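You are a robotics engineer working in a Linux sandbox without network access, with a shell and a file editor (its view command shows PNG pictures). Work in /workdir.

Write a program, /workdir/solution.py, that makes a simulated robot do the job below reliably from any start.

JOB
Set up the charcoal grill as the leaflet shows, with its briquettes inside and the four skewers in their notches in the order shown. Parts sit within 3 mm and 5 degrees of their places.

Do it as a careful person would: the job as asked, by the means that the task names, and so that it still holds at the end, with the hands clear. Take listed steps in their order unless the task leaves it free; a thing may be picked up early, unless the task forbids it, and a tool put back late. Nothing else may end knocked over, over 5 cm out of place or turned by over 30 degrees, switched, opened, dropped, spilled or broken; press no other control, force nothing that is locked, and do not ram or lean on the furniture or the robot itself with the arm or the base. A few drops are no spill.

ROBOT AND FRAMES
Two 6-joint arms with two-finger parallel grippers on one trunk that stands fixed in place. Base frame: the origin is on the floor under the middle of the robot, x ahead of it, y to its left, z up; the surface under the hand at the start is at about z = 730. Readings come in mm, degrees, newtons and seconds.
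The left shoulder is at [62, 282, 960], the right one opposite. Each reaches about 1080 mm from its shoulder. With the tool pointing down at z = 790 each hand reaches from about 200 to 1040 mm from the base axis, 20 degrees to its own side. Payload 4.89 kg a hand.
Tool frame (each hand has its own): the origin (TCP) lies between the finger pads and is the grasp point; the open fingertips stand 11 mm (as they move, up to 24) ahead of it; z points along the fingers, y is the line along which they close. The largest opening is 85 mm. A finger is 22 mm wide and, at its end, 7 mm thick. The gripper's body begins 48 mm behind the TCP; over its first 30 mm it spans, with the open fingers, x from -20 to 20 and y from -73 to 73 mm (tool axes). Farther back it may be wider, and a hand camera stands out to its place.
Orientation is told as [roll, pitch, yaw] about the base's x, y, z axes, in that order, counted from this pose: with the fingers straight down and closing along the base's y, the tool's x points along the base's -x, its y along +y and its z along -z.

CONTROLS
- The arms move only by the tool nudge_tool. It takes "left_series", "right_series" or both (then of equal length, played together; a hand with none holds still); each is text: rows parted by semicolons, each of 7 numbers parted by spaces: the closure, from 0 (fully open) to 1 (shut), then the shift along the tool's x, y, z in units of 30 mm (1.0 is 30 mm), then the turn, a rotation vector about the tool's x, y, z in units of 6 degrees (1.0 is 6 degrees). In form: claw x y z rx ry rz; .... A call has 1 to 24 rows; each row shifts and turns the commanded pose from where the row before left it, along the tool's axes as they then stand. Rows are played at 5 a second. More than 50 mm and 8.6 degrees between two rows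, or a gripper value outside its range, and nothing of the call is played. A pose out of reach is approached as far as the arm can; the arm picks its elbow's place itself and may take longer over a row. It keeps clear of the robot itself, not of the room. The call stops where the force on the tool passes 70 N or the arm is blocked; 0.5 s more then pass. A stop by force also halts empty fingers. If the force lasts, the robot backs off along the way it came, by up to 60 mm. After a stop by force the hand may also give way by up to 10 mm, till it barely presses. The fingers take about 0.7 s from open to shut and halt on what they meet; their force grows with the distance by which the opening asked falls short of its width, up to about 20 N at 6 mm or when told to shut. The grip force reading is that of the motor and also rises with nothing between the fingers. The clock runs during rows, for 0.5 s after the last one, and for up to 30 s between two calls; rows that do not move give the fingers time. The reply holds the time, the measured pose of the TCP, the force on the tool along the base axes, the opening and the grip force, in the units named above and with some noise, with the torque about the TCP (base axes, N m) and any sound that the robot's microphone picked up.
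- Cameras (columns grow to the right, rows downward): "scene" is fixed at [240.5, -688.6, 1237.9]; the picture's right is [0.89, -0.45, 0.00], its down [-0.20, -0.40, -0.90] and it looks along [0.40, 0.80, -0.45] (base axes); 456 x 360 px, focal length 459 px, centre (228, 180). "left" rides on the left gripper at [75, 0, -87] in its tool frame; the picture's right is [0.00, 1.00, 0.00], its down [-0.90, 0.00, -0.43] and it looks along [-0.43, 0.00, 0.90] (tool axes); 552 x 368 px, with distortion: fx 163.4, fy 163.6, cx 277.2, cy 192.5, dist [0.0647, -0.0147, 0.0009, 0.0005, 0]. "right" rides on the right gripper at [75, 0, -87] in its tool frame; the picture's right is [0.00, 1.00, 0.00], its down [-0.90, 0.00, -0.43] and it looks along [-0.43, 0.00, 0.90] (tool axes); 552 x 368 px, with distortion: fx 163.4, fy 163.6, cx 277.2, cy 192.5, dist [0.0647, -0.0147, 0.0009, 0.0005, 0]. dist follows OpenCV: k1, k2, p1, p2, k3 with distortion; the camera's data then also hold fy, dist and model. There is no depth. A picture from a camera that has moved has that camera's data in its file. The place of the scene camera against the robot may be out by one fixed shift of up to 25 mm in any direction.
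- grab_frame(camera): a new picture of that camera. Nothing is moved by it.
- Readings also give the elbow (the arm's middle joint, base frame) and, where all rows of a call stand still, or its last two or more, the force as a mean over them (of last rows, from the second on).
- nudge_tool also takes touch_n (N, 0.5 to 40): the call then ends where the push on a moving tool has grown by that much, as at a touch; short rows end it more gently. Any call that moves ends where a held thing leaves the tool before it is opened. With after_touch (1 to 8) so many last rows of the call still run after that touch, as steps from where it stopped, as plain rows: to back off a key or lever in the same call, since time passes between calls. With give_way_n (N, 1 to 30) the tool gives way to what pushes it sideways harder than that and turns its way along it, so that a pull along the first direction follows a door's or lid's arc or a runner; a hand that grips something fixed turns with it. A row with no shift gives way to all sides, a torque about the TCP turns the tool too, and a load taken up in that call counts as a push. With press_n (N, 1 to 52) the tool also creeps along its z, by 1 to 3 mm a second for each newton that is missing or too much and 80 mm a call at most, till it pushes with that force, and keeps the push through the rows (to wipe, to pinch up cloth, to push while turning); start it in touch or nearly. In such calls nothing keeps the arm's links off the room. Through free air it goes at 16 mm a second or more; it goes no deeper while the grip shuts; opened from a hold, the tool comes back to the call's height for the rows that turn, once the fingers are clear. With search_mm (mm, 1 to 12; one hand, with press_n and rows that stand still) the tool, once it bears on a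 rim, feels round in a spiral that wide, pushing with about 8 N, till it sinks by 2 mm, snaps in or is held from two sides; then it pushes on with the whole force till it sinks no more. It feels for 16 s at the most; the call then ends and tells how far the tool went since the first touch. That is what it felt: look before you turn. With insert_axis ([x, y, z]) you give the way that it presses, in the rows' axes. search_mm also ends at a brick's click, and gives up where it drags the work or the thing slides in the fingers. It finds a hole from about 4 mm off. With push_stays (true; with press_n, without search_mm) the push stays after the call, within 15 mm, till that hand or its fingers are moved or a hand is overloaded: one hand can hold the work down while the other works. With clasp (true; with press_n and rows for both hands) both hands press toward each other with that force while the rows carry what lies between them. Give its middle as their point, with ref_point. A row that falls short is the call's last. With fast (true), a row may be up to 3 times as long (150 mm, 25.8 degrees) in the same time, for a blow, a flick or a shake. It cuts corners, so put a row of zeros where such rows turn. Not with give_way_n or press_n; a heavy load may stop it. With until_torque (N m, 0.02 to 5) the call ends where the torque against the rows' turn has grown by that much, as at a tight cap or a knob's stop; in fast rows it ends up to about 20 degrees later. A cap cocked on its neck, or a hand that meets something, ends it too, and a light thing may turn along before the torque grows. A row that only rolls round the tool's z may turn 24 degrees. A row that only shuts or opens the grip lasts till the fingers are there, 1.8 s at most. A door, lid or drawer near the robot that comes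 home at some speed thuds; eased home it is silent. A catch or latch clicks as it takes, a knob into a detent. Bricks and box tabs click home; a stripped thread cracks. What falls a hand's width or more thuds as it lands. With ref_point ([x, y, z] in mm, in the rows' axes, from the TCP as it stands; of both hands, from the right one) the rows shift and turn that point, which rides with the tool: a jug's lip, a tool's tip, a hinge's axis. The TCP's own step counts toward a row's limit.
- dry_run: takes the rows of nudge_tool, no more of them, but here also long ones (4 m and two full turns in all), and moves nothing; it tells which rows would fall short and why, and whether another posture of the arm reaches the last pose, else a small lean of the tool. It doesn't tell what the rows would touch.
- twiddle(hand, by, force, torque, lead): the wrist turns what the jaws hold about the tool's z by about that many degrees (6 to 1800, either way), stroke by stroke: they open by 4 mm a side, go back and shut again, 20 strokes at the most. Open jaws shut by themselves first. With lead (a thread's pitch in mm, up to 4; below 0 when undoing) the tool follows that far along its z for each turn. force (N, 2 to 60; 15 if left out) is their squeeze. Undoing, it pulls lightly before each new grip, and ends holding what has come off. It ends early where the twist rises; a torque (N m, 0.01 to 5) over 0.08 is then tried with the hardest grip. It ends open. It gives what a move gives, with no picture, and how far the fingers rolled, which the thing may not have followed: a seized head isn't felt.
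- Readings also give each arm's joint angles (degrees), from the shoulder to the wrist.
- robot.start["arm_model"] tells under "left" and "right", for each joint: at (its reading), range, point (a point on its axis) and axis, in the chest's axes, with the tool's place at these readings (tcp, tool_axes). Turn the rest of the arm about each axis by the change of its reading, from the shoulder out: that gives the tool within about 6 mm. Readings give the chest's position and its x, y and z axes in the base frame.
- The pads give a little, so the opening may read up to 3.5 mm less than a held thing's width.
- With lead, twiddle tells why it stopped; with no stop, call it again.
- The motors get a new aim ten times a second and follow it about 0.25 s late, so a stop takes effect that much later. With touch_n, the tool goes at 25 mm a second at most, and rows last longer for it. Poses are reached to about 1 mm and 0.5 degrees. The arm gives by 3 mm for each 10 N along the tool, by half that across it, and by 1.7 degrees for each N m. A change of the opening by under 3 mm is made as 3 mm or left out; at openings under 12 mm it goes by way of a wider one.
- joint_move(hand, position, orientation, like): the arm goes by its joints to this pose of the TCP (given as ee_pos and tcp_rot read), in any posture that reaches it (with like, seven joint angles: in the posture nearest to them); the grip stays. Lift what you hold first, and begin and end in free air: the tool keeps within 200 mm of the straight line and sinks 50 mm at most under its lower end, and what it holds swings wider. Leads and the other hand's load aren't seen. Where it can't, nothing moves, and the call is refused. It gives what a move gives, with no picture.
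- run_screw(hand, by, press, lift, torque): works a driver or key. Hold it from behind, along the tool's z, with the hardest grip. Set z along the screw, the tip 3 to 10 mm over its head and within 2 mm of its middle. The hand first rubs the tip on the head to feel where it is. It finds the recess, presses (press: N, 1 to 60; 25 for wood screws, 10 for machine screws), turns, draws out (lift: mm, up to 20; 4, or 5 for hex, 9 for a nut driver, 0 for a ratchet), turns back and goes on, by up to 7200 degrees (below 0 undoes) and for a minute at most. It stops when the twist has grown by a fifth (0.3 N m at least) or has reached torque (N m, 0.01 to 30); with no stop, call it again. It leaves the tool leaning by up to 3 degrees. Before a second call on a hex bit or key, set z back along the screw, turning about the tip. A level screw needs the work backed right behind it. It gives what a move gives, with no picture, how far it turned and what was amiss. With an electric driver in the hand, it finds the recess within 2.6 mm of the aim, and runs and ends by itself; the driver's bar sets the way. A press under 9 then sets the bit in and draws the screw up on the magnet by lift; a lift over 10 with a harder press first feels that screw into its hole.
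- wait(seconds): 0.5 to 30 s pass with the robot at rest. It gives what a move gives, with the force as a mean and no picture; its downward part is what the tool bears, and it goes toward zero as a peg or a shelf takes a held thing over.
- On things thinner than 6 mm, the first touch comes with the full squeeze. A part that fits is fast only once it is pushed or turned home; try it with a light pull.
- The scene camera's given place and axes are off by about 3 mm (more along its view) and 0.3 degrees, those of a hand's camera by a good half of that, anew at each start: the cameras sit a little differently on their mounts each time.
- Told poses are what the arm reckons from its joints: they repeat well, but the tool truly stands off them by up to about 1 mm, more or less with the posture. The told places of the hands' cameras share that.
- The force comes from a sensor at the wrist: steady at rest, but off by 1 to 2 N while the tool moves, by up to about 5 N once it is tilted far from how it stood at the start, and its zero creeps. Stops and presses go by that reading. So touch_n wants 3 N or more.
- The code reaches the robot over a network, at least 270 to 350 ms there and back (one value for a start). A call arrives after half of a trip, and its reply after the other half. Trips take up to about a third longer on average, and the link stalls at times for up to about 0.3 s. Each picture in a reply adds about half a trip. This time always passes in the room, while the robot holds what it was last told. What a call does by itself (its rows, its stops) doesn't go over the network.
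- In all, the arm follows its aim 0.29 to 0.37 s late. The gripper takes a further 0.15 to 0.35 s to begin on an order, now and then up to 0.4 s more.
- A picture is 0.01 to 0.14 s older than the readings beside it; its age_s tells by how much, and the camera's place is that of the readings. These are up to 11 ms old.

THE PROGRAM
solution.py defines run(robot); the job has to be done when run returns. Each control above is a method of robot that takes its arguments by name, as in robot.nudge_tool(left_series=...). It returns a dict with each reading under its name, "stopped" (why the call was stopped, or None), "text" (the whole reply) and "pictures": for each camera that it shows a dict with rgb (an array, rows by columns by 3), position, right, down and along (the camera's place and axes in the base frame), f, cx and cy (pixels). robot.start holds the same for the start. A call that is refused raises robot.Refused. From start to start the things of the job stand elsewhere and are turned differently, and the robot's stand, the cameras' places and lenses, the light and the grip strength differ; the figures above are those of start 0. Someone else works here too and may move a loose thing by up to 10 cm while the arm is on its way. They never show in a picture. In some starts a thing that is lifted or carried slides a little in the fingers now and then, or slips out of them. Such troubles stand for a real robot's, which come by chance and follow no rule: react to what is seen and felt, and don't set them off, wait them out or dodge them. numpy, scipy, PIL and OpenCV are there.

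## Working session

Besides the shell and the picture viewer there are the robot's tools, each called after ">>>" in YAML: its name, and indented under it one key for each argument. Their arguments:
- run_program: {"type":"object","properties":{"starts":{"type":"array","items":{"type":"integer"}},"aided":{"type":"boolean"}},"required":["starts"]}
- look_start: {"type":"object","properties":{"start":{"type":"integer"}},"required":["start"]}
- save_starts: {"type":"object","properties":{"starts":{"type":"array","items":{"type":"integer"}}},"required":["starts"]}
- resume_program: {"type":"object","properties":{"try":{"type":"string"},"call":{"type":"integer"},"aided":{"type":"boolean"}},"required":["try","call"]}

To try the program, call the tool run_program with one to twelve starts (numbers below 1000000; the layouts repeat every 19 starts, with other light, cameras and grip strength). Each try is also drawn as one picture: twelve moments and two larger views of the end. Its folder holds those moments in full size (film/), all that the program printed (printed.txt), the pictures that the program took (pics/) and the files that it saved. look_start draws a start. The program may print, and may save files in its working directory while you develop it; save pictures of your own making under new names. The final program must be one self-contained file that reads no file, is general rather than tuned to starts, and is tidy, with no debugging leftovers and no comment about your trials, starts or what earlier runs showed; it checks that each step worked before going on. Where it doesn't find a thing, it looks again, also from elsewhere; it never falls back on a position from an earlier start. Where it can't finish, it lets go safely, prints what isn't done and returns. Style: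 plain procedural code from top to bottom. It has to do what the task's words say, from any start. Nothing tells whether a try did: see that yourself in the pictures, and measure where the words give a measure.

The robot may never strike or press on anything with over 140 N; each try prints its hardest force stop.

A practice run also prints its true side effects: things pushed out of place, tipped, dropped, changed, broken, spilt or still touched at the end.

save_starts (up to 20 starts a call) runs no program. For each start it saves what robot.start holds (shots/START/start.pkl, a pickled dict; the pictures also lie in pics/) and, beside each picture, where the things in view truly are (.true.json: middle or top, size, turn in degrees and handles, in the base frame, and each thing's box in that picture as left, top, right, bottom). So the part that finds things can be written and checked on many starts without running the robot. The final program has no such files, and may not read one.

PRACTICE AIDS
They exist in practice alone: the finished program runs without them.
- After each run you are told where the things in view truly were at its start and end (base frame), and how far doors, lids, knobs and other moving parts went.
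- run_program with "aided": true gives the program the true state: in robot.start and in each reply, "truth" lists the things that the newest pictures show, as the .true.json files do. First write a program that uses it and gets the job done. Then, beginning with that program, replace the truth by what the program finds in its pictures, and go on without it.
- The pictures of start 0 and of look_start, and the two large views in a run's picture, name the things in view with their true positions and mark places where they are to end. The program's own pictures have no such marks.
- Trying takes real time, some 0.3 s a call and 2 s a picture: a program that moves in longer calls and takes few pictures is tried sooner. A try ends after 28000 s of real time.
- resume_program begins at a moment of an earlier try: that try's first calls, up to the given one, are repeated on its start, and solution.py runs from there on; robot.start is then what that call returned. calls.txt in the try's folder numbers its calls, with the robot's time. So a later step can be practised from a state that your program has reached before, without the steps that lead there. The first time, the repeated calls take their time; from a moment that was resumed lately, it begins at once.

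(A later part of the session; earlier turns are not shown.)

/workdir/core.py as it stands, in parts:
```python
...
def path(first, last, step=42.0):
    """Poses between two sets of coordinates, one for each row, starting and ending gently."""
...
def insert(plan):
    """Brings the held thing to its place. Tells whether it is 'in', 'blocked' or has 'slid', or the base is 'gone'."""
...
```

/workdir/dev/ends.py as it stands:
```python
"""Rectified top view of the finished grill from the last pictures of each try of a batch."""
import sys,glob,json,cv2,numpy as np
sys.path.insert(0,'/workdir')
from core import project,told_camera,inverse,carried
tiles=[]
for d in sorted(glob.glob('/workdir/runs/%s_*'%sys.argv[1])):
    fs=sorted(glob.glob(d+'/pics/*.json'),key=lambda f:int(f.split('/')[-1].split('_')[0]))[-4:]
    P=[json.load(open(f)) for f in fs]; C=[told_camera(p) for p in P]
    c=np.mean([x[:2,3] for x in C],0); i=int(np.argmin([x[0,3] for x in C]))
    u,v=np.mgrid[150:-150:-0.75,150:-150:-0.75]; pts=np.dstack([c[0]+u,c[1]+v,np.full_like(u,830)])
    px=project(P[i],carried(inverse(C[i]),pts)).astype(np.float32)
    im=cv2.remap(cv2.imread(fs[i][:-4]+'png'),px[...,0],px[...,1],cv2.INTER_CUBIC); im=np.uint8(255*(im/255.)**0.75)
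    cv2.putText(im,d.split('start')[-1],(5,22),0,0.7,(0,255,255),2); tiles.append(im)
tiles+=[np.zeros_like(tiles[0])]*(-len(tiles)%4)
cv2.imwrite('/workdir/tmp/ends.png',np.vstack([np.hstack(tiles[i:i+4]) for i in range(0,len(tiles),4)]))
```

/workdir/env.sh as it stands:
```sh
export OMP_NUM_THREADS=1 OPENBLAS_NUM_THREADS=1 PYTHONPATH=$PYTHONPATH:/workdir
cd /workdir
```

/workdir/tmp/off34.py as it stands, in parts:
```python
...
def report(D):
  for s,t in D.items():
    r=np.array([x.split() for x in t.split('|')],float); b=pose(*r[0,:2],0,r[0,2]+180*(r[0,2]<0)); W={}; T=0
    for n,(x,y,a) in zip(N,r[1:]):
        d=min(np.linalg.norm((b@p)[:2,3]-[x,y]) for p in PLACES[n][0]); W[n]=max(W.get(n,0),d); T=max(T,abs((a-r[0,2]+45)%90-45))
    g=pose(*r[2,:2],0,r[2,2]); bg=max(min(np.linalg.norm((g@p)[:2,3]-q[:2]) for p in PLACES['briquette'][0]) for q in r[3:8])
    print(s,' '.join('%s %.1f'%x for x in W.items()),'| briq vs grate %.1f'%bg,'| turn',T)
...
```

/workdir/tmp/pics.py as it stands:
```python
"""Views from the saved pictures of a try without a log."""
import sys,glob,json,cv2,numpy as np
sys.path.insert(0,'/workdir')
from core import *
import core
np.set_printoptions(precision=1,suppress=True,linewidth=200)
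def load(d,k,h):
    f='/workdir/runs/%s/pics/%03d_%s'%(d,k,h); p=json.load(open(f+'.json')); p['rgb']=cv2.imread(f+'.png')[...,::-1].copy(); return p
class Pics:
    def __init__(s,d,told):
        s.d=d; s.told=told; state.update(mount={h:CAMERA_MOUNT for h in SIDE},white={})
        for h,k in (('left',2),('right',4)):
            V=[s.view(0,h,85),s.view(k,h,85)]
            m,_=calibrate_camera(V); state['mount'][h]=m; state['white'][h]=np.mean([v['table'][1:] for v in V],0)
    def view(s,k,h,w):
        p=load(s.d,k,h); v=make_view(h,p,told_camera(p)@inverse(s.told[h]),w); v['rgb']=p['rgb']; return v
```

View /workdir/tmp/m.png

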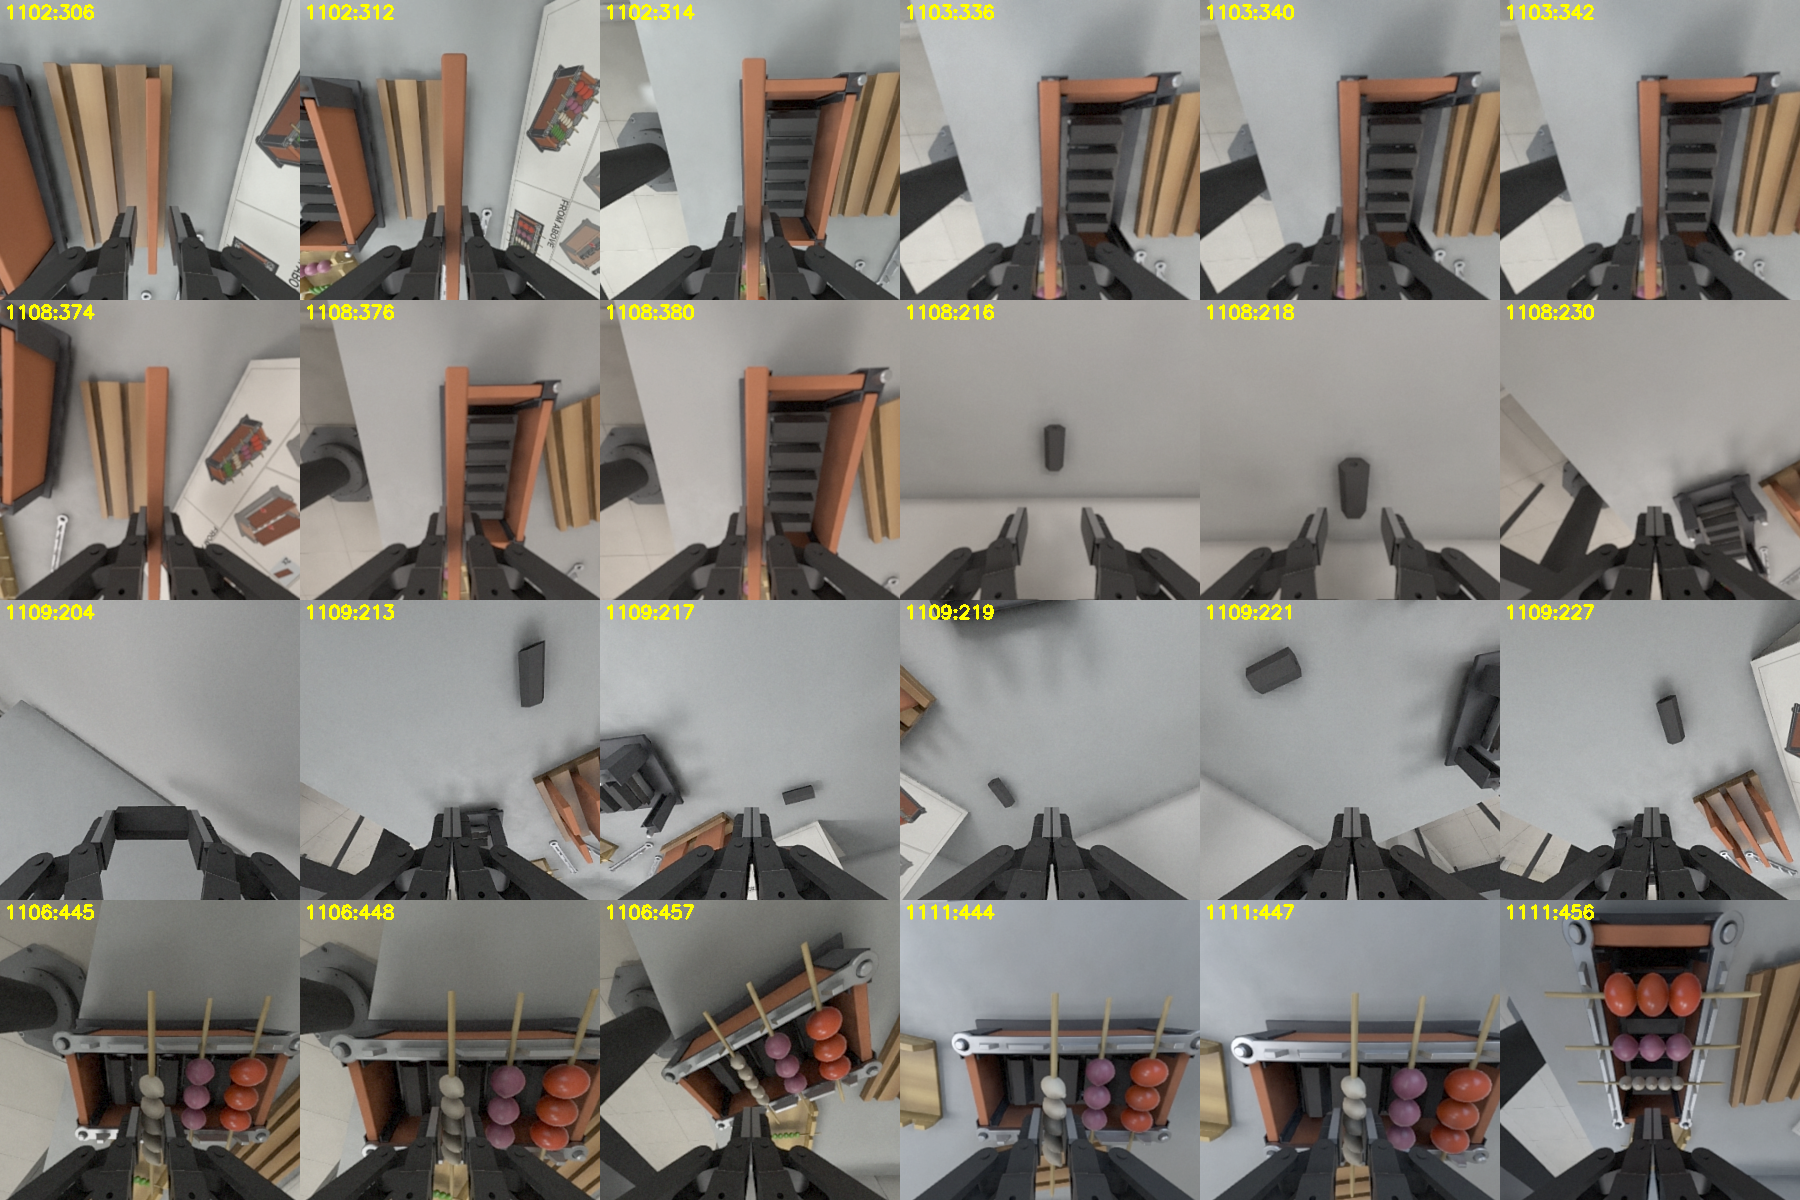

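>>> run_program:
  starts: [1207,1208,1209,1210,1211,1212,1213,1214,1215,1216,1217,1218]
  aided: false

```text
start 1207: the program ran to its end; ended at 1119 s after 480 calls; force stops 0; side effects: none; picture: runs/042_start1207/film.png
truly, at the start (base frame, mm): grill base middle [618.0, 103.0, 781.0], turned -91.0 degrees; ash pan middle [511.0, 380.0, 739.0], turned 105.0 degrees; fire grate middle [696.0, 342.0, 740.0], turned -127.0 degrees; charcoal briquette middle [840.0, 431.0, 742.0], turned 142.0 degrees; charcoal briquette middle [893.0, 55.0, 742.0], turned 70.0 degrees; charcoal briquette middle [744.0, 535.0, 742.0], turned -134.0 degrees; charcoal briquette middle [620.0, 527.0, 742.0], turned -148.0 degrees; charcoal briquette middle [843.0, 346.0, 742.0], turned -102.0 degrees; long clay wall middle [777.0, 94.0, 773.0], turned -92.0 degrees; short clay wall middle [739.0, 155.0, 773.0], turned -92.0 degrees; long clay wall middle [817.0, 92.0, 773.0], turned -92.0 degrees; short clay wall middle [735.0, 35.0, 773.0], turned -92.0 degrees; notched rail middle [726.0, -190.0, 739.0], turned -109.0 degrees; notched rail middle [822.0, -217.0, 739.0], turned -102.0 degrees; tomato skewer middle [548.0, -194.0, 758.0], turned -86.0 degrees; shallot skewer middle [539.0, -70.0, 758.0], turned -86.0 degrees
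truly, at the end (base frame, mm): grill base middle [618.0, 103.0, 781.0], turned -91.0 degrees; ash pan middle [619.0, 102.0, 759.0], turned 89.0 degrees; fire grate middle [618.0, 103.0, 772.0], turned -92.0 degrees; charcoal briquette middle [618.0, 70.0, 784.0], turned 89.0 degrees; charcoal briquette middle [619.0, 165.0, 784.0], turned 89.0 degrees; charcoal briquette middle [619.0, 133.0, 784.0], turned -91.0 degrees; charcoal briquette middle [617.0, 103.0, 784.0], turned 89.0 degrees; charcoal briquette middle [616.0, 39.0, 784.0], turned 89.0 degrees; long clay wall middle [667.0, 102.0, 785.0], turned -91.0 degrees; short clay wall middle [617.0, 2.0, 785.0], turned 179.0 degrees; long clay wall middle [568.0, 104.0, 785.0], turned -91.0 degrees; short clay wall middle [619.0, 203.0, 785.0], turned -1.0 degrees; notched rail middle [668.0, 101.0, 829.0], turned -91.0 degrees; notched rail middle [568.0, 103.0, 829.0], turned -91.0 degrees; tomato skewer middle [619.0, 168.0, 829.0], turned -91.0 degrees; shallot skewer middle [619.0, 124.0, 829.0], turned -91.0 degrees

start 1208: the program ran to its end; ended at 1532 s after 620 calls; force stops 0; side effects: none; picture: runs/042_start1208/film.png
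truly, at the start (base frame, mm): grill base middle [522.0, 157.0, 781.0], turned -95.0 degrees; ash pan middle [434.0, 373.0, 739.0], turned 33.0 degrees; fire grate middle [578.0, 381.0, 740.0], turned -90.0 degrees; charcoal briquette middle [690.0, 484.0, 742.0], turned -6.0 degrees; charcoal briquette middle [705.0, 368.0, 742.0], turned -50.0 degrees; charcoal briquette middle [485.0, 524.0, 742.0], turned -155.0 degrees; charcoal briquette middle [621.0, 592.0, 742.0], turned 165.0 degrees; charcoal briquette middle [791.0, 495.0, 742.0], turned -136.0 degrees; long clay wall middle [675.0, 160.0, 773.0], turned -90.0 degrees; short clay wall middle [635.0, 220.0, 773.0], turned -90.0 degrees; long clay wall middle [715.0, 160.0, 773.0], turned -90.0 degrees; short clay wall middle [635.0, 100.0, 773.0], turned -90.0 degrees; notched rail middle [615.0, -117.0, 739.0], turned -86.0 degrees; notched rail middle [693.0, -75.0, 739.0], turned -75.0 degrees; tomato skewer middle [497.0, -157.0, 758.0], turned -89.0 degrees; shallot skewer middle [494.0, -33.0, 758.0], turned -89.0 degrees
truly, at the end (base frame, mm): grill base middle [522.0, 157.0, 781.0], turned -95.0 degrees; ash pan middle [522.0, 157.0, 759.0], turned 85.0 degrees; fire grate middle [522.0, 157.0, 772.0], turned -94.0 degrees; charcoal briquette middle [520.0, 125.0, 784.0], turned -95.0 degrees; charcoal briquette middle [517.0, 94.0, 784.0], turned -94.0 degrees; charcoal briquette middle [523.0, 157.0, 784.0], turned 86.0 degrees; charcoal briquette middle [524.0, 188.0, 784.0], turned -95.0 degrees; charcoal briquette middle [528.0, 219.0, 784.0], turned -95.0 degrees; long clay wall middle [473.0, 162.0, 785.0], turned -95.0 degrees; short clay wall middle [513.0, 58.0, 785.0], turned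 175.0 degrees; long clay wall middle [572.0, 154.0, 785.0], turned -95.0 degrees; short clay wall middle [530.0, 257.0, 785.0], turned -5.0 degrees; notched rail middle [572.0, 153.0, 829.0], turned -95.0 degrees; notched rail middle [473.0, 162.0, 829.0], turned -95.0 degrees; tomato skewer middle [528.0, 223.0, 829.0], turned -94.0 degrees; shallot skewer middle [524.0, 179.0, 829.0], turned -94.0 degrees

start 1209: the program ran to its end; ended at 1250 s after 518 calls; force stops 0; side effects: none; picture: runs/042_start1209/film.png
truly, at the start (base frame, mm): grill base middle [528.0, 201.0, 781.0], turned -93.0 degrees; ash pan middle [411.0, 433.0, 739.0], turned -78.0 degrees; fire grate middle [654.0, 440.0, 740.0], turned 1.0 degrees; charcoal briquette middle [419.0, 281.0, 742.0], turned 7.0 degrees; charcoal briquette middle [737.0, 544.0, 742.0], turned -78.0 degrees; charcoal briquette middle [496.0, 571.0, 742.0], turned 160.0 degrees; charcoal briquette middle [766.0, 592.0, 742.0], turned 89.0 degrees; charcoal briquette middle [594.0, 556.0, 742.0], turned -65.0 degrees; long clay wall middle [675.0, 210.0, 773.0], turned -90.0 degrees; short clay wall middle [635.0, 270.0, 773.0], turned -90.0 degrees; long clay wall middle [715.0, 210.0, 773.0], turned -90.0 degrees; short clay wall middle [635.0, 150.0, 773.0], turned -90.0 degrees; notched rail middle [803.0, 61.0, 739.0], turned 88.0 degrees; notched rail middle [723.0, -36.0, 739.0], turned -85.0 degrees; tomato skewer middle [589.0, -130.0, 758.0], turned -93.0 degrees; shallot skewer middle [596.0, -6.0, 758.0], turned -93.0 degrees
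truly, at the end (base frame, mm): grill base middle [528.0, 201.0, 781.0], turned -93.0 degrees; ash pan middle [529.0, 201.0, 759.0], turned -93.0 degrees; fire grate middle [528.0, 200.0, 772.0], turned -93.0 degrees; charcoal briquette middle [530.0, 264.0, 784.0], turned 87.0 degrees; charcoal briquette middle [528.0, 201.0, 784.0], turned -93.0 degrees; charcoal briquette middle [524.0, 139.0, 784.0], turned 87.0 degrees; charcoal briquette middle [527.0, 170.0, 784.0], turned 87.0 degrees; charcoal briquette middle [529.0, 232.0, 784.0], turned -93.0 degrees; long clay wall middle [578.0, 198.0, 785.0], turned -93.0 degrees; short clay wall middle [524.0, 101.0, 785.0], turned 177.0 degrees; long clay wall middle [478.0, 203.0, 785.0], turned -93.0 degrees; short clay wall middle [532.0, 301.0, 785.0], turned -3.0 degrees; notched rail middle [478.0, 203.0, 829.0], turned 87.0 degrees; notched rail middle [577.0, 199.0, 829.0], turned -93.0 degrees; tomato skewer middle [531.0, 267.0, 829.0], turned -93.0 degrees; shallot skewer middle [529.0, 222.0, 829.0], turned -93.0 degrees

start 1210: the program ran to its end; ended at 959 s after 424 calls; force stops 0; side effects: none; picture: runs/042_start1210/film.png
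truly, at the start (base frame, mm): grill base middle [613.0, 122.0, 781.0], turned -91.0 degrees; ash pan middle [541.0, 299.0, 739.0], turned -177.0 degrees; fire grate middle [659.0, 463.0, 740.0], turned 175.0 degrees; charcoal briquette middle [496.0, 208.0, 742.0], turned -81.0 degrees; charcoal briquette middle [883.0, 511.0, 742.0], turned 119.0 degrees; charcoal briquette middle [755.0, 316.0, 742.0], turned 59.0 degrees; charcoal briquette middle [884.0, 321.0, 742.0], turned 164.0 degrees; charcoal briquette middle [678.0, 302.0, 742.0], turned -120.0 degrees; long clay wall middle [805.0, 95.0, 773.0], turned -87.0 degrees; short clay wall middle [761.0, 152.0, 773.0], turned -87.0 degrees; long clay wall middle [845.0, 97.0, 773.0], turned -87.0 degrees; short clay wall middle [769.0, 32.0, 773.0], turned -87.0 degrees; notched rail middle [742.0, -183.0, 739.0], turned -87.0 degrees; notched rail middle [816.0, -227.0, 739.0], turned -98.0 degrees; tomato skewer middle [563.0, -192.0, 758.0], turned -96.0 degrees; shallot skewer middle [577.0, -68.0, 758.0], turned -96.0 degrees
truly, at the end (base frame, mm): grill base middle [613.0, 122.0, 781.0], turned -91.0 degrees; ash pan middle [613.0, 122.0, 759.0], turned 90.0 degrees; fire grate middle [613.0, 122.0, 772.0], turned 90.0 degrees; charcoal briquette middle [612.0, 91.0, 784.0], turned -91.0 degrees; charcoal briquette middle [612.0, 121.0, 784.0], turned 89.0 degrees; charcoal briquette middle [613.0, 153.0, 784.0], turned 89.0 degrees; charcoal briquette middle [612.0, 59.0, 784.0], turned 89.0 degrees; charcoal briquette middle [613.0, 184.0, 784.0], turned -91.0 degrees; long clay wall middle [563.0, 122.0, 785.0], turned -91.0 degrees; short clay wall middle [613.0, 221.0, 785.0], turned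 -1.0 degrees; long clay wall middle [663.0, 121.0, 785.0], turned -91.0 degrees; short clay wall middle [611.0, 21.0, 785.0], turned -1.0 degrees; notched rail middle [663.0, 122.0, 829.0], turned -91.0 degrees; notched rail middle [563.0, 122.0, 829.0], turned -91.0 degrees; tomato skewer middle [613.0, 187.0, 829.0], turned -91.0 degrees; shallot skewer middle [613.0, 144.0, 829.0], turned -90.0 degrees

start 1211: the program ran to its end; ended at 1041 s after 453 calls; force stops 0; side effects: none; picture: runs/042_start1211/film.png
truly, at the start (base frame, mm): grill base middle [501.0, 163.0, 781.0], turned -93.0 degrees; ash pan middle [401.0, 444.0, 739.0], turned -100.0 degrees; fire grate middle [565.0, 399.0, 740.0], turned -89.0 degrees; charcoal briquette middle [758.0, 188.0, 742.0], turned 143.0 degrees; charcoal briquette middle [665.0, 457.0, 742.0], turned 15.0 degrees; charcoal briquette middle [553.0, 539.0, 742.0], turned 164.0 degrees; charcoal briquette middle [710.0, 355.0, 742.0], turned 152.0 degrees; charcoal briquette middle [737.0, 478.0, 742.0], turned -117.0 degrees; long clay wall middle [656.0, 171.0, 773.0], turned -91.0 degrees; short clay wall middle [617.0, 232.0, 773.0], turned -91.0 degrees; long clay wall middle [696.0, 171.0, 773.0], turned -91.0 degrees; short clay wall middle [616.0, 112.0, 773.0], turned -91.0 degrees; notched rail middle [632.0, -137.0, 739.0], turned -89.0 degrees; notched rail middle [729.0, -113.0, 739.0], turned -72.0 degrees; tomato skewer middle [475.0, -170.0, 758.0], turned -69.0 degrees; shallot skewer middle [430.0, -55.0, 758.0], turned -69.0 degrees
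truly, at the end (base frame, mm): grill base middle [501.0, 163.0, 781.0], turned -93.0 degrees; ash pan middle [500.0, 164.0, 759.0], turned -93.0 degrees; fire grate middle [500.0, 163.0, 772.0], turned -94.0 degrees; charcoal briquette middle [497.0, 101.0, 784.0], turned 87.0 degrees; charcoal briquette middle [500.0, 162.0, 784.0], turned -93.0 degrees; charcoal briquette middle [502.0, 194.0, 784.0], turned 87.0 degrees; charcoal briquette middle [499.0, 131.0, 784.0], turned 87.0 degrees; charcoal briquette middle [505.0, 227.0, 784.0], turned -94.0 degrees; long clay wall middle [551.0, 160.0, 785.0], turned -93.0 degrees; short clay wall middle [496.0, 62.0, 785.0], turned 177.0 degrees; long clay wall middle [451.0, 166.0, 785.0], turned -94.0 degrees; short clay wall middle [506.0, 263.0, 785.0], turned -4.0 degrees; notched rail middle [451.0, 166.0, 829.0], turned -93.0 degrees; notched rail middle [551.0, 160.0, 829.0], turned -94.0 degrees; tomato skewer middle [504.0, 228.0, 829.0], turned -93.0 degrees; shallot skewer middle [503.0, 184.0, 829.0], turned -93.0 degrees

start 1212: the program ran to its end; ended at 1008 s after 453 calls; force stops 0; side effects: none; picture: runs/042_start1212/film.png
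truly, at the start (base frame, mm): grill base middle [586.0, 317.0, 781.0], turned -87.0 degrees; ash pan middle [545.0, 554.0, 739.0], turned -77.0 degrees; fire grate middle [697.0, 542.0, 740.0], turned -102.0 degrees; charcoal briquette middle [801.0, 496.0, 742.0], turned 86.0 degrees; charcoal briquette middle [725.0, 724.0, 742.0], turned 133.0 degrees; charcoal briquette middle [868.0, 538.0, 742.0], turned -12.0 degrees; charcoal briquette middle [594.0, 719.0, 742.0], turned -61.0 degrees; charcoal briquette middle [900.0, 700.0, 742.0], turned 167.0 degrees; long clay wall middle [761.0, 287.0, 773.0], turned -94.0 degrees; short clay wall middle [725.0, 350.0, 773.0], turned -94.0 degrees; long clay wall middle [801.0, 284.0, 773.0], turned -94.0 degrees; short clay wall middle [717.0, 230.0, 773.0], turned -94.0 degrees; notched rail middle [846.0, -5.0, 739.0], turned 168.0 degrees; notched rail middle [869.0, 176.0, 739.0], turned 93.0 degrees; tomato skewer middle [573.0, 23.0, 758.0], turned -93.0 degrees; shallot skewer middle [580.0, 147.0, 758.0], turned -93.0 degrees
truly, at the end (base frame, mm): grill base middle [586.0, 317.0, 781.0], turned -87.0 degrees; ash pan middle [586.0, 317.0, 759.0], turned -87.0 degrees; fire grate middle [585.0, 317.0, 772.0], turned -87.0 degrees; charcoal briquette middle [583.0, 380.0, 784.0], turned 93.0 degrees; charcoal briquette middle [587.0, 287.0, 784.0], turned 92.0 degrees; charcoal briquette middle [588.0, 253.0, 784.0], turned -88.0 degrees; charcoal briquette middle [584.0, 346.0, 784.0], turned -87.0 degrees; charcoal briquette middle [586.0, 317.0, 784.0], turned 92.0 degrees; long clay wall middle [636.0, 319.0, 785.0], turned -87.0 degrees; short clay wall middle [589.0, 217.0, 785.0], turned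 -177.0 degrees; long clay wall middle [536.0, 314.0, 785.0], turned -87.0 degrees; short clay wall middle [580.0, 417.0, 785.0], turned 3.0 degrees; notched rail middle [536.0, 315.0, 829.0], turned -87.0 degrees; notched rail middle [636.0, 319.0, 829.0], turned 93.0 degrees; tomato skewer middle [583.0, 383.0, 829.0], turned -87.0 degrees; shallot skewer middle [585.0, 340.0, 829.0], turned -87.0 degrees

start 1213: the program ran to its end; ended at 971 s after 426 calls; force stops 0; side effects: none; picture: runs/042_start1213/film.png
truly, at the start (base frame, mm): grill base middle [669.0, 100.0, 781.0], turned -89.0 degrees; ash pan middle [610.0, 321.0, 739.0], turned 103.0 degrees; fire grate middle [741.0, 364.0, 740.0], turned -88.0 degrees; charcoal briquette middle [827.0, 403.0, 742.0], turned -47.0 degrees; charcoal briquette middle [897.0, 318.0, 742.0], turned -173.0 degrees; charcoal briquette middle [624.0, 495.0, 742.0], turned 134.0 degrees; charcoal briquette middle [930.0, 504.0, 742.0], turned 91.0 degrees; charcoal briquette middle [829.0, 480.0, 742.0], turned -78.0 degrees; long clay wall middle [831.0, 95.0, 773.0], turned -94.0 degrees; short clay wall middle [795.0, 158.0, 773.0], turned -94.0 degrees; long clay wall middle [871.0, 92.0, 773.0], turned -94.0 degrees; short clay wall middle [787.0, 38.0, 773.0], turned -94.0 degrees; notched rail middle [777.0, -193.0, 739.0], turned -89.0 degrees; notched rail middle [958.0, -159.0, 739.0], turned -74.0 degrees; tomato skewer middle [641.0, -227.0, 758.0], turned -73.0 degrees; shallot skewer middle [604.0, -108.0, 758.0], turned -73.0 degrees
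truly, at the end (base frame, mm): grill base middle [669.0, 100.0, 781.0], turned -89.0 degrees; ash pan middle [670.0, 100.0, 759.0], turned 91.0 degrees; fire grate middle [670.0, 100.0, 772.0], turned -89.0 degrees; charcoal briquette middle [670.0, 68.0, 784.0], turned -89.0 degrees; charcoal briquette middle [671.0, 37.0, 784.0], turned 91.0 degrees; charcoal briquette middle [669.0, 100.0, 784.0], turned 91.0 degrees; charcoal briquette middle [669.0, 131.0, 784.0], turned 91.0 degrees; charcoal briquette middle [669.0, 162.0, 784.0], turned -89.0 degrees; long clay wall middle [720.0, 101.0, 785.0], turned -89.0 degrees; short clay wall middle [667.0, 200.0, 785.0], turned 1.0 degrees; long clay wall middle [619.0, 100.0, 785.0], turned -89.0 degrees; short clay wall middle [672.0, -1.0, 785.0], turned -179.0 degrees; notched rail middle [720.0, 100.0, 829.0], turned -89.0 degrees; notched rail middle [619.0, 99.0, 829.0], turned -89.0 degrees; tomato skewer middle [668.0, 165.0, 829.0], turned -89.0 degrees; shallot skewer middle [669.0, 121.0, 829.0], turned -89.0 degrees

start 1214: the program ran to its end; ended at 1045 s after 467 calls; force stops 0; side effects: none; picture: runs/042_start1214/film.png
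truly, at the start (base frame, mm): grill base middle [670.0, 107.0, 781.0], turned -89.0 degrees; ash pan middle [597.0, 405.0, 739.0], turned 75.0 degrees; fire grate middle [803.0, 499.0, 740.0], turned 151.0 degrees; charcoal briquette middle [710.0, 341.0, 742.0], turned -71.0 degrees; charcoal briquette middle [817.0, 326.0, 742.0], turned -126.0 degrees; charcoal briquette middle [700.0, 265.0, 742.0], turned -108.0 degrees; charcoal briquette middle [886.0, 350.0, 742.0], turned -174.0 degrees; charcoal briquette middle [916.0, 168.0, 742.0], turned -176.0 degrees; long clay wall middle [825.0, 110.0, 773.0], turned -90.0 degrees; short clay wall middle [785.0, 170.0, 773.0], turned -90.0 degrees; long clay wall middle [865.0, 110.0, 773.0], turned -90.0 degrees; short clay wall middle [785.0, 50.0, 773.0], turned -90.0 degrees; notched rail middle [785.0, -145.0, 739.0], turned -90.0 degrees; notched rail middle [852.0, -174.0, 739.0], turned -84.0 degrees; tomato skewer middle [671.0, -193.0, 758.0], turned -92.0 degrees; shallot skewer middle [675.0, -69.0, 758.0], turned -92.0 degrees
truly, at the end (base frame, mm): grill base middle [670.0, 107.0, 781.0], turned -89.0 degrees; ash pan middle [669.0, 108.0, 759.0], turned 92.0 degrees; fire grate middle [670.0, 107.0, 772.0], turned 92.0 degrees; charcoal briquette middle [669.0, 138.0, 784.0], turned -89.0 degrees; charcoal briquette middle [670.0, 108.0, 784.0], turned -88.0 degrees; charcoal briquette middle [668.0, 170.0, 784.0], turned -89.0 degrees; charcoal briquette middle [670.0, 76.0, 784.0], turned 92.0 degrees; charcoal briquette middle [672.0, 44.0, 784.0], turned 91.0 degrees; long clay wall middle [719.0, 108.0, 785.0], turned -89.0 degrees; short clay wall middle [673.0, 7.0, 785.0], turned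 -179.0 degrees; long clay wall middle [620.0, 106.0, 785.0], turned -88.0 degrees; short clay wall middle [666.0, 207.0, 785.0], turned 1.0 degrees; notched rail middle [720.0, 108.0, 829.0], turned -89.0 degrees; notched rail middle [620.0, 106.0, 829.0], turned -89.0 degrees; tomato skewer middle [668.0, 173.0, 829.0], turned -88.0 degrees; shallot skewer middle [670.0, 129.0, 829.0], turned -88.0 degrees

start 1215: the program ran to its end; ended at 1085 s after 479 calls; force stops 0; side effects: none; picture: runs/042_start1215/film.png
truly, at the start (base frame, mm): grill base middle [655.0, 216.0, 781.0], turned -77.0 degrees; ash pan middle [605.0, 445.0, 739.0], turned -90.0 degrees; fire grate middle [773.0, 473.0, 740.0], turned -115.0 degrees; charcoal briquette middle [515.0, 401.0, 742.0], turned 95.0 degrees; charcoal briquette middle [893.0, 452.0, 742.0], turned 47.0 degrees; charcoal briquette middle [536.0, 584.0, 742.0], turned -27.0 degrees; charcoal briquette middle [608.0, 607.0, 742.0], turned -67.0 degrees; charcoal briquette middle [820.0, 642.0, 742.0], turned -146.0 degrees; long clay wall middle [859.0, 199.0, 773.0], turned -100.0 degrees; short clay wall middle [831.0, 266.0, 773.0], turned -100.0 degrees; long clay wall middle [899.0, 192.0, 773.0], turned -100.0 degrees; short clay wall middle [809.0, 147.0, 773.0], turned -100.0 degrees; notched rail middle [768.0, -55.0, 739.0], turned -85.0 degrees; notched rail middle [880.0, -86.0, 739.0], turned -103.0 degrees; tomato skewer middle [596.0, -116.0, 758.0], turned -96.0 degrees; shallot skewer middle [609.0, 7.0, 758.0], turned -96.0 degrees
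truly, at the end (base frame, mm): grill base middle [655.0, 216.0, 781.0], turned -77.0 degrees; ash pan middle [655.0, 216.0, 759.0], turned -77.0 degrees; fire grate middle [655.0, 216.0, 772.0], turned -77.0 degrees; charcoal briquette middle [640.0, 276.0, 784.0], turned 103.0 degrees; charcoal briquette middle [647.0, 247.0, 784.0], turned 103.0 degrees; charcoal briquette middle [661.0, 184.0, 784.0], turned -77.0 degrees; charcoal briquette middle [654.0, 216.0, 784.0], turned -77.0 degrees; charcoal briquette middle [669.0, 153.0, 784.0], turned 103.0 degrees; long clay wall middle [704.0, 226.0, 785.0], turned -77.0 degrees; short clay wall middle [632.0, 313.0, 785.0], turned -167.0 degrees; long clay wall middle [606.0, 204.0, 785.0], turned -77.0 degrees; short clay wall middle [676.0, 118.0, 785.0], turned -167.0 degrees; notched rail middle [606.0, 205.0, 829.0], turned -77.0 degrees; notched rail middle [704.0, 226.0, 829.0], turned -77.0 degrees; tomato skewer middle [640.0, 279.0, 829.0], turned -77.0 degrees; shallot skewer middle [650.0, 237.0, 829.0], turned -77.0 degrees

start 1216: the program ran to its end; ended at 1154 s after 486 calls; force stops 0; side effects: none; picture: runs/042_start1216/film.png
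truly, at the start (base frame, mm): grill base middle [573.0, 102.0, 781.0], turned -92.0 degrees; ash pan middle [435.0, 304.0, 739.0], turned 95.0 degrees; fire grate middle [583.0, 450.0, 740.0], turned 67.0 degrees; charcoal briquette middle [647.0, -148.0, 742.0], turned 74.0 degrees; charcoal briquette middle [755.0, 392.0, 742.0], turned 50.0 degrees; charcoal briquette middle [860.0, 439.0, 742.0], turned 138.0 degrees; charcoal briquette middle [791.0, 266.0, 742.0], turned 122.0 degrees; charcoal briquette middle [548.0, 268.0, 742.0], turned -115.0 degrees; long clay wall middle [725.0, 110.0, 773.0], turned -90.0 degrees; short clay wall middle [685.0, 170.0, 773.0], turned -90.0 degrees; long clay wall middle [765.0, 110.0, 773.0], turned -90.0 degrees; short clay wall middle [685.0, 50.0, 773.0], turned -90.0 degrees; notched rail middle [823.0, -93.0, 739.0], turned -97.0 degrees; notched rail middle [748.0, -230.0, 739.0], turned -94.0 degrees; tomato skewer middle [510.0, -230.0, 758.0], turned -77.0 degrees; shallot skewer middle [483.0, -109.0, 758.0], turned -77.0 degrees
truly, at the end (base frame, mm): grill base middle [573.0, 102.0, 781.0], turned -92.0 degrees; ash pan middle [574.0, 103.0, 759.0], turned 88.0 degrees; fire grate middle [573.0, 102.0, 772.0], turned 88.0 degrees; charcoal briquette middle [571.0, 40.0, 784.0], turned 88.0 degrees; charcoal briquette middle [574.0, 134.0, 784.0], turned 88.0 degrees; charcoal briquette middle [573.0, 102.0, 784.0], turned 88.0 degrees; charcoal briquette middle [572.0, 71.0, 784.0], turned 88.0 degrees; charcoal briquette middle [575.0, 164.0, 784.0], turned -92.0 degrees; long clay wall middle [623.0, 102.0, 785.0], turned -92.0 degrees; short clay wall middle [570.0, 2.0, 785.0], turned 178.0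 degrees; long clay wall middle [523.0, 104.0, 785.0], turned -92.0 degrees; short clay wall middle [577.0, 202.0, 785.0], turned -2.0 degrees; notched rail middle [623.0, 101.0, 829.0], turned -92.0 degrees; notched rail middle [523.0, 104.0, 829.0], turned -92.0 degrees; tomato skewer middle [575.0, 168.0, 829.0], turned -92.0 degrees; shallot skewer middle [574.0, 124.0, 829.0], turned -91.0 degrees

start 1217: the program ran to its end; ended at 962 s after 439 calls; force stops 0; side effects: none; picture: runs/042_start1217/film.png
truly, at the start (base frame, mm): grill base middle [524.0, 126.0, 781.0], turned -94.0 degrees; ash pan middle [388.0, 311.0, 739.0], turned -88.0 degrees; fire grate middle [524.0, 391.0, 740.0], turned -116.0 degrees; charcoal briquette middle [679.0, 447.0, 742.0], turned -2.0 degrees; charcoal briquette middle [842.0, 513.0, 742.0], turned 119.0 degrees; charcoal briquette middle [689.0, 334.0, 742.0], turned 142.0 degrees; charcoal briquette middle [721.0, 261.0, 742.0], turned 90.0 degrees; charcoal briquette middle [783.0, 151.0, 742.0], turned 114.0 degrees; long clay wall middle [675.0, 110.0, 773.0], turned -90.0 degrees; short clay wall middle [635.0, 170.0, 773.0], turned -90.0 degrees; long clay wall middle [715.0, 110.0, 773.0], turned -90.0 degrees; short clay wall middle [635.0, 50.0, 773.0], turned -90.0 degrees; notched rail middle [634.0, -149.0, 739.0], turned -91.0 degrees; notched rail middle [689.0, -178.0, 739.0], turned -82.0 degrees; tomato skewer middle [495.0, -229.0, 758.0], turned -75.0 degrees; shallot skewer middle [463.0, -109.0, 758.0], turned -75.0 degrees
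truly, at the end (base frame, mm): grill base middle [524.0, 126.0, 781.0], turned -94.0 degrees; ash pan middle [525.0, 125.0, 759.0], turned -94.0 degrees; fire grate middle [524.0, 126.0, 772.0], turned -94.0 degrees; charcoal briquette middle [523.0, 125.0, 784.0], turned -94.0 degrees; charcoal briquette middle [526.0, 158.0, 784.0], turned 86.0 degrees; charcoal briquette middle [520.0, 64.0, 784.0], turned 86.0 degrees; charcoal briquette middle [527.0, 188.0, 784.0], turned 86.0 degrees; charcoal briquette middle [522.0, 94.0, 784.0], turned 86.0 degrees; long clay wall middle [473.0, 131.0, 785.0], turned -94.0 degrees; short clay wall middle [529.0, 227.0, 785.0], turned -4.0 degrees; long clay wall middle [574.0, 124.0, 785.0], turned -94.0 degrees; short clay wall middle [516.0, 26.0, 785.0], turned -4.0 degrees; notched rail middle [474.0, 130.0, 829.0], turned -94.0 degrees; notched rail middle [573.0, 123.0, 829.0], turned -94.0 degrees; tomato skewer middle [529.0, 192.0, 829.0], turned -94.0 degrees; shallot skewer middle [525.0, 148.0, 829.0], turned -96.0 degrees

start 1218: the program ran to its end; ended at 1028 s after 455 calls; force stops 0; side effects: none; picture: runs/042_start1218/film.png
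truly, at the start (base frame, mm): grill base middle [563.0, 195.0, 781.0], turned -85.0 degrees; ash pan middle [477.0, 429.0, 739.0], turned -124.0 degrees; fire grate middle [617.0, 527.0, 740.0], turned -95.0 degrees; charcoal briquette middle [438.0, 274.0, 742.0], turned 33.0 degrees; charcoal briquette middle [880.0, 508.0, 742.0], turned -155.0 degrees; charcoal briquette middle [614.0, 388.0, 742.0], turned 42.0 degrees; charcoal briquette middle [820.0, 490.0, 742.0], turned 16.0 degrees; charcoal briquette middle [723.0, 477.0, 742.0], turned 67.0 degrees; long clay wall middle [752.0, 239.0, 773.0], turned -72.0 degrees; short clay wall middle [696.0, 284.0, 773.0], turned -72.0 degrees; long clay wall middle [791.0, 251.0, 773.0], turned -72.0 degrees; short clay wall middle [732.0, 169.0, 773.0], turned -72.0 degrees; notched rail middle [699.0, -111.0, 739.0], turned -79.0 degrees; notched rail middle [854.0, -139.0, 739.0], turned 88.0 degrees; tomato skewer middle [540.0, -151.0, 758.0], turned -64.0 degrees; shallot skewer middle [486.0, -40.0, 758.0], turned -64.0 degrees
truly, at the end (base frame, mm): grill base middle [563.0, 195.0, 781.0], turned -85.0 degrees; ash pan middle [563.0, 195.0, 759.0], turned -85.0 degrees; fire grate middle [564.0, 195.0, 772.0], turned -85.0 degrees; charcoal briquette middle [558.0, 257.0, 784.0], turned 95.0 degrees; charcoal briquette middle [566.0, 165.0, 784.0], turned 95.0 degrees; charcoal briquette middle [561.0, 225.0, 784.0], turned 95.0 degrees; charcoal briquette middle [569.0, 133.0, 784.0], turned -85.0 degrees; charcoal briquette middle [563.0, 195.0, 784.0], turned 95.0 degrees; long clay wall middle [514.0, 191.0, 785.0], turned -85.0 degrees; short clay wall middle [554.0, 295.0, 785.0], turned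 5.0 degrees; long clay wall middle [614.0, 199.0, 785.0], turned -85.0 degrees; short clay wall middle [572.0, 94.0, 785.0], turned 5.0 degrees; notched rail middle [514.0, 191.0, 829.0], turned -85.0 degrees; notched rail middle [614.0, 199.0, 829.0], turned 95.0 degrees; tomato skewer middle [558.0, 261.0, 829.0], turned -85.0 degrees; shallot skewer middle [562.0, 217.0, 829.0], turned -85.0 degrees
```

```bash
cd /workdir && . ./env.sh; for d in runs/042_*; do echo -n "[$(cat $d/printed.txt | tr '\n' '|')]"; done; echo; python dev/ends.py 042; cat > tmp/off42.py <<'EOF'
import sys; sys.path.insert(0,'tmp')
from off34 import report
D={
1207:"618 103 -91|619 102 89|618 103 -92|618 70 89|619 165 89|619 133 -91|617 103 89|616 39 89|667 102 -91|617 2 179|568 104 -91|619 203 -1|668 101 -91|568 103 -91|619 168 -91|619 124 -91",
1208:"522 157 -95|522 157 85|522 157 -94|520 125 -95|517 94 -94|523 157 86|524 188 -95|528 219 -95|473 162 -95|513 58 175|572 154 -95|530 257 -5|572 153 -95|473 162 -95|528 223 -94|524 179 -94",
1209:"528 201 -93|529 201 -93|528 200 -93|530 264 87|528 201 -93|524 139 87|527 170 87|529 232 -93|578 198 -93|524 101 177|478 203 -93|532 301 -3|478 203 87|577 199 -93|531 267 -93|529 222 -93",
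1210:"613 122 -91|613 122 90|613 122 90|612 91 -91|612 121 89|613 153 89|612 59 89|613 184 -91|563 122 -91|613 221 -1|663 121 -91|611 21 -1|663 122 -91|563 122 -91|613 187 -91|613 144 -90",
1211:"501 163 -93|500 164 -93|500 163 -94|497 101 87|500 162 -93|502 194 87|499 131 87|505 227 -94|551 160 -93|496 62 177|451 166 -94|506 263 -4|451 166 -93|551 160 -94|504 228 -93|503 184 -93",
1212:"586 317 -87|586 317 -87|585 317 -87|583 380 93|587 287 92|588 253 -88|584 346 -87|586 317 92|636 319 -87|589 217 -177|536 314 -87|580 417 3|536 315 -87|636 319 93|583 383 -87|585 340 -87",
1213:"669 100 -89|670 100 91|670 100 -89|670 68 -89|671 37 91|669 100 91|669 131 91|669 162 -89|720 101 -89|667 200 1|619 100 -89|672 -1 -179|720 100 -89|619 99 -89|668 165 -89|669 121 -89",
1214:"670 107 -89|669 108 92|670 107 92|669 138 -89|670 108 -88|668 170 -89|670 76 92|672 44 91|719 108 -89|673 7 -179|620 106 -88|666 207 1|720 108 -89|620 106 -89|668 173 -88|670 129 -88",
1215:"655 216 -77|655 216 -77|655 216 -77|640 276 103|647 247 103|661 184 -77|654 216 -77|669 153 103|704 226 -77|632 313 -167|606 204 -77|676 118 -167|606 205 -77|704 226 -77|640 279 -77|650 237 -77",
1216:"573 102 -92|574 103 88|573 102 88|571 40 88|574 134 88|573 102 88|572 71 88|575 164 -92|623 102 -92|570 2 178|523 104 -92|577 202 -2|623 101 -92|523 104 -92|575 168 -92|574 124 -91",
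1217:"524 126 -94|525 125 -94|524 126 -94|523 125 -94|526 158 86|520 64 86|527 188 86|522 94 86|473 131 -94|529 227 -4|574 124 -94|516 26 -4|474 130 -94|573 123 -94|529 192 -94|525 148 -96",
1218:"563 195 -85|563 195 -85|564 195 -85|558 257 95|566 165 95|561 225 95|569 133 -85|563 195 95|514 191 -85|554 295 5|614 199 -85|572 94 5|514 191 -85|614 199 95|558 261 -85|562 217 -85"}
report(D); open('tmp/bases.txt','w').write(';'.join('%d=%s'%(k,v.split('|')[0]) for k,v in D.items()))
EOF
python tmp/off42.py; python dev/endfit.py 042 "$(cat tmp/bases.txt)"; python dev/events.py $(ls runs | grep '^042_')
```

```text
[][][][][][][][][][][][]
1207 pan 1.4 grate 0.0 briquette 1.8 long wall 1.0 short wall 1.2 rail 1.1 tomato 1.0 shallot 1.2 | briq vs grate 2.0 | turn 1.0
1208 pan 0.0 grate 0.0 briquette 1.1 long wall 1.4 short wall 0.8 rail 1.0 tomato 0.4 shallot 0.1 | briq vs grate 1.7 | turn 1.0
1209 pan 1.0 grate 1.0 briquette 1.4 long wall 0.6 short wall 1.2 rail 1.1 tomato 0.5 shallot 1.0 | briq vs grate 2.0 | turn 0
1210 pan 0.0 grate 0.0 briquette 1.4 long wall 0.9 short wall 2.1 rail 0.9 tomato 1.5 shallot 0.4 | briq vs grate 1.4 | turn 1.0
1211 pan 1.4 grate 1.0 briquette 1.7 long wall 0.4 short wall 1.1 rail 0.4 tomato 1.0 shallot 1.3 | briq vs grate 1.7 | turn 1.0
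1212 pan 0.0 grate 1.0 briquette 2.3 long wall 0.6 short wall 2.2 rail 0.6 tomato 0.5 shallot 1.0 | briq vs grate 2.3 | turn 1.0
1213 pan 1.0 grate 1.0 briquette 1.2 long wall 1.0 short wall 1.6 rail 1.3 tomato 1.0 shallot 1.1 | briq vs grate 1.0 | turn 0
1214 pan 1.4 grate 0.0 briquette 1.0 long wall 1.0 short wall 2.3 rail 0.1 tomato 0.8 shallot 0.4 | briq vs grate 1.1 | turn 1.0
1215 pan 0.0 grate 0.0 briquette 2.0 long wall 1.3 short wall 1.6 rail 1.3 tomato 1.3 shallot 0.4 | briq vs grate 2.0 | turn 0
1216 pan 1.4 grate 0.0 briquette 0.7 long wall 1.7 short wall 0.5 rail 0.7 tomato 0.3 shallot 0.2 | briq vs grate 0.7 | turn 1.0
1217 pan 1.4 grate 0.0 briquette 1.4 long wall 1.9 short wall 2.3 rail 1.0 tomato 0.4 shallot 0.5 | briq vs grate 1.4 | turn 2.0
1218 pan 0.0 grate 1.0 briquette 1.4 long wall 1.2 short wall 1.3 rail 1.2 tomato 0.8 shallot 0.9 | briq vs grate 1.4 | turn 0
1207 base d [-0.  -0.7  0.8] 0.71 | tom 0.5mm 0.2deg (0.89) sha 0.3mm 0.2deg (0.93) gar 0.5mm 0.1deg (0.88) pep 1.1mm 0.2deg (0.79)
1208 base d [0.5 0.9 0.1] 0.64 | tom 0.7mm 0.2deg (0.85) sha 0.7mm 0.3deg (0.88) gar 1.2mm 0.2deg (0.79) pep 1.2mm 0.5deg (0.70)
1209 base d [-0.  -0.9  0.7] 0.63 | tom 1.2mm 0.3deg (0.86) sha 0.7mm 0.4deg (0.89) gar 0.6mm 0.6deg (0.82) pep 1.2mm 0.3deg (0.78)
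1210 base d [ 0.  -0.5  0.4] 0.67 | tom 0.7mm 0.1deg (0.93) sha 0.6mm 0.4deg (0.89) gar 0.8mm 0.3deg (0.79) pep 0.8mm 0.6deg (0.72)
1211 base d [-0.6  0.1  0.6] 0.65 | tom 1.0mm 0.3deg (0.85) sha 0.4mm 0.2deg (0.90) gar 0.7mm 0.0deg (0.83) pep 0.7mm 0.4deg (0.70)
1212 base d [-0.1 -0.4 -0.6] 0.68 | tom 1.0mm 0.5deg (0.88) sha 1.4mm 0.3deg (0.87) gar 1.6mm 0.4deg (0.84) pep 1.8mm 0.1deg (0.77)
1213 base d [ 0.5 -1.  -0.3] 0.64 | tom 0.9mm 0.1deg (0.85) sha 0.6mm 0.1deg (0.88) gar 0.3mm 0.3deg (0.81) pep 0.6mm 0.4deg (0.75)
1214 base d [-0.4 -0.5 -0.1] 0.72 | tom 0.8mm 0.1deg (0.93) sha 0.4mm 0.2deg (0.92) gar 1.0mm 0.4deg (0.84) pep 0.6mm 0.2deg (0.80)
1215 base d [-0.6 -0.4 -0.2] 0.69 | tom 0.9mm 0.4deg (0.93) sha 0.7mm 0.4deg (0.91) gar 1.1mm 0.4deg (0.82) pep 1.4mm 0.2deg (0.74)
1216 base d [0.5 0.1 0.4] 0.65 | tom 0.9mm 0.3deg (0.82) sha 0.5mm 0.5deg (0.88) gar 1.1mm 0.2deg (0.78) pep 1.6mm 0.2deg (0.71)
1217 base d [-0.5 -0.4  0.5] 0.64 | tom 0.4mm 0.3deg (0.85) sha 0.7mm 2.3deg (0.87) gar 1.1mm 0.2deg (0.79) pep 0.9mm 0.2deg (0.73)
1218 base d [ 0.2 -0.6 -0.2] 0.62 | tom 1.2mm 0.1deg (0.82) sha 1.3mm 0.3deg (0.86) gar 1.9mm 0.7deg (0.77) pep 1.1mm 1.0deg (0.71)
042_start1207 [(118, 9, [646.0, 188.0]), (131, 6, [725.0, 272.0])]
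042_start1208 [(114, 13, [704.0, 368.0]), (206, 4, [737.0, 452.0]), (258, 9, [601.0, 464.0]), (349, 12, [634.0, 219.0]), (393, 15, [520.0, 416.0]), (407, 4, [547.0, 305.0]), (419, 6, [527.0, 219.0]), (447, 11, [579.0, 416.0])]
042_start1209 [(89, 14, [654.0, 440.0]), (116, 7, [622.0, 383.0]), (356, 9, [674.0, 209.0]), (531, 8, [528.0, 179.0])]
042_start1210 []
042_start1211 [(463, 9, [500.0, 142.0])]
042_start1212 [(147, 3, [588.0, 253.0])]
042_start1213 []
042_start1214 [(384, 13, [840.0, -172.0])]
042_start1215 []
042_start1216 [(286, 9, [684.0, 169.0]), (385, 5, [808.0, -94.0])]
042_start1217 []
042_start1218 [(240, 10, [696.0, 283.0])]
```

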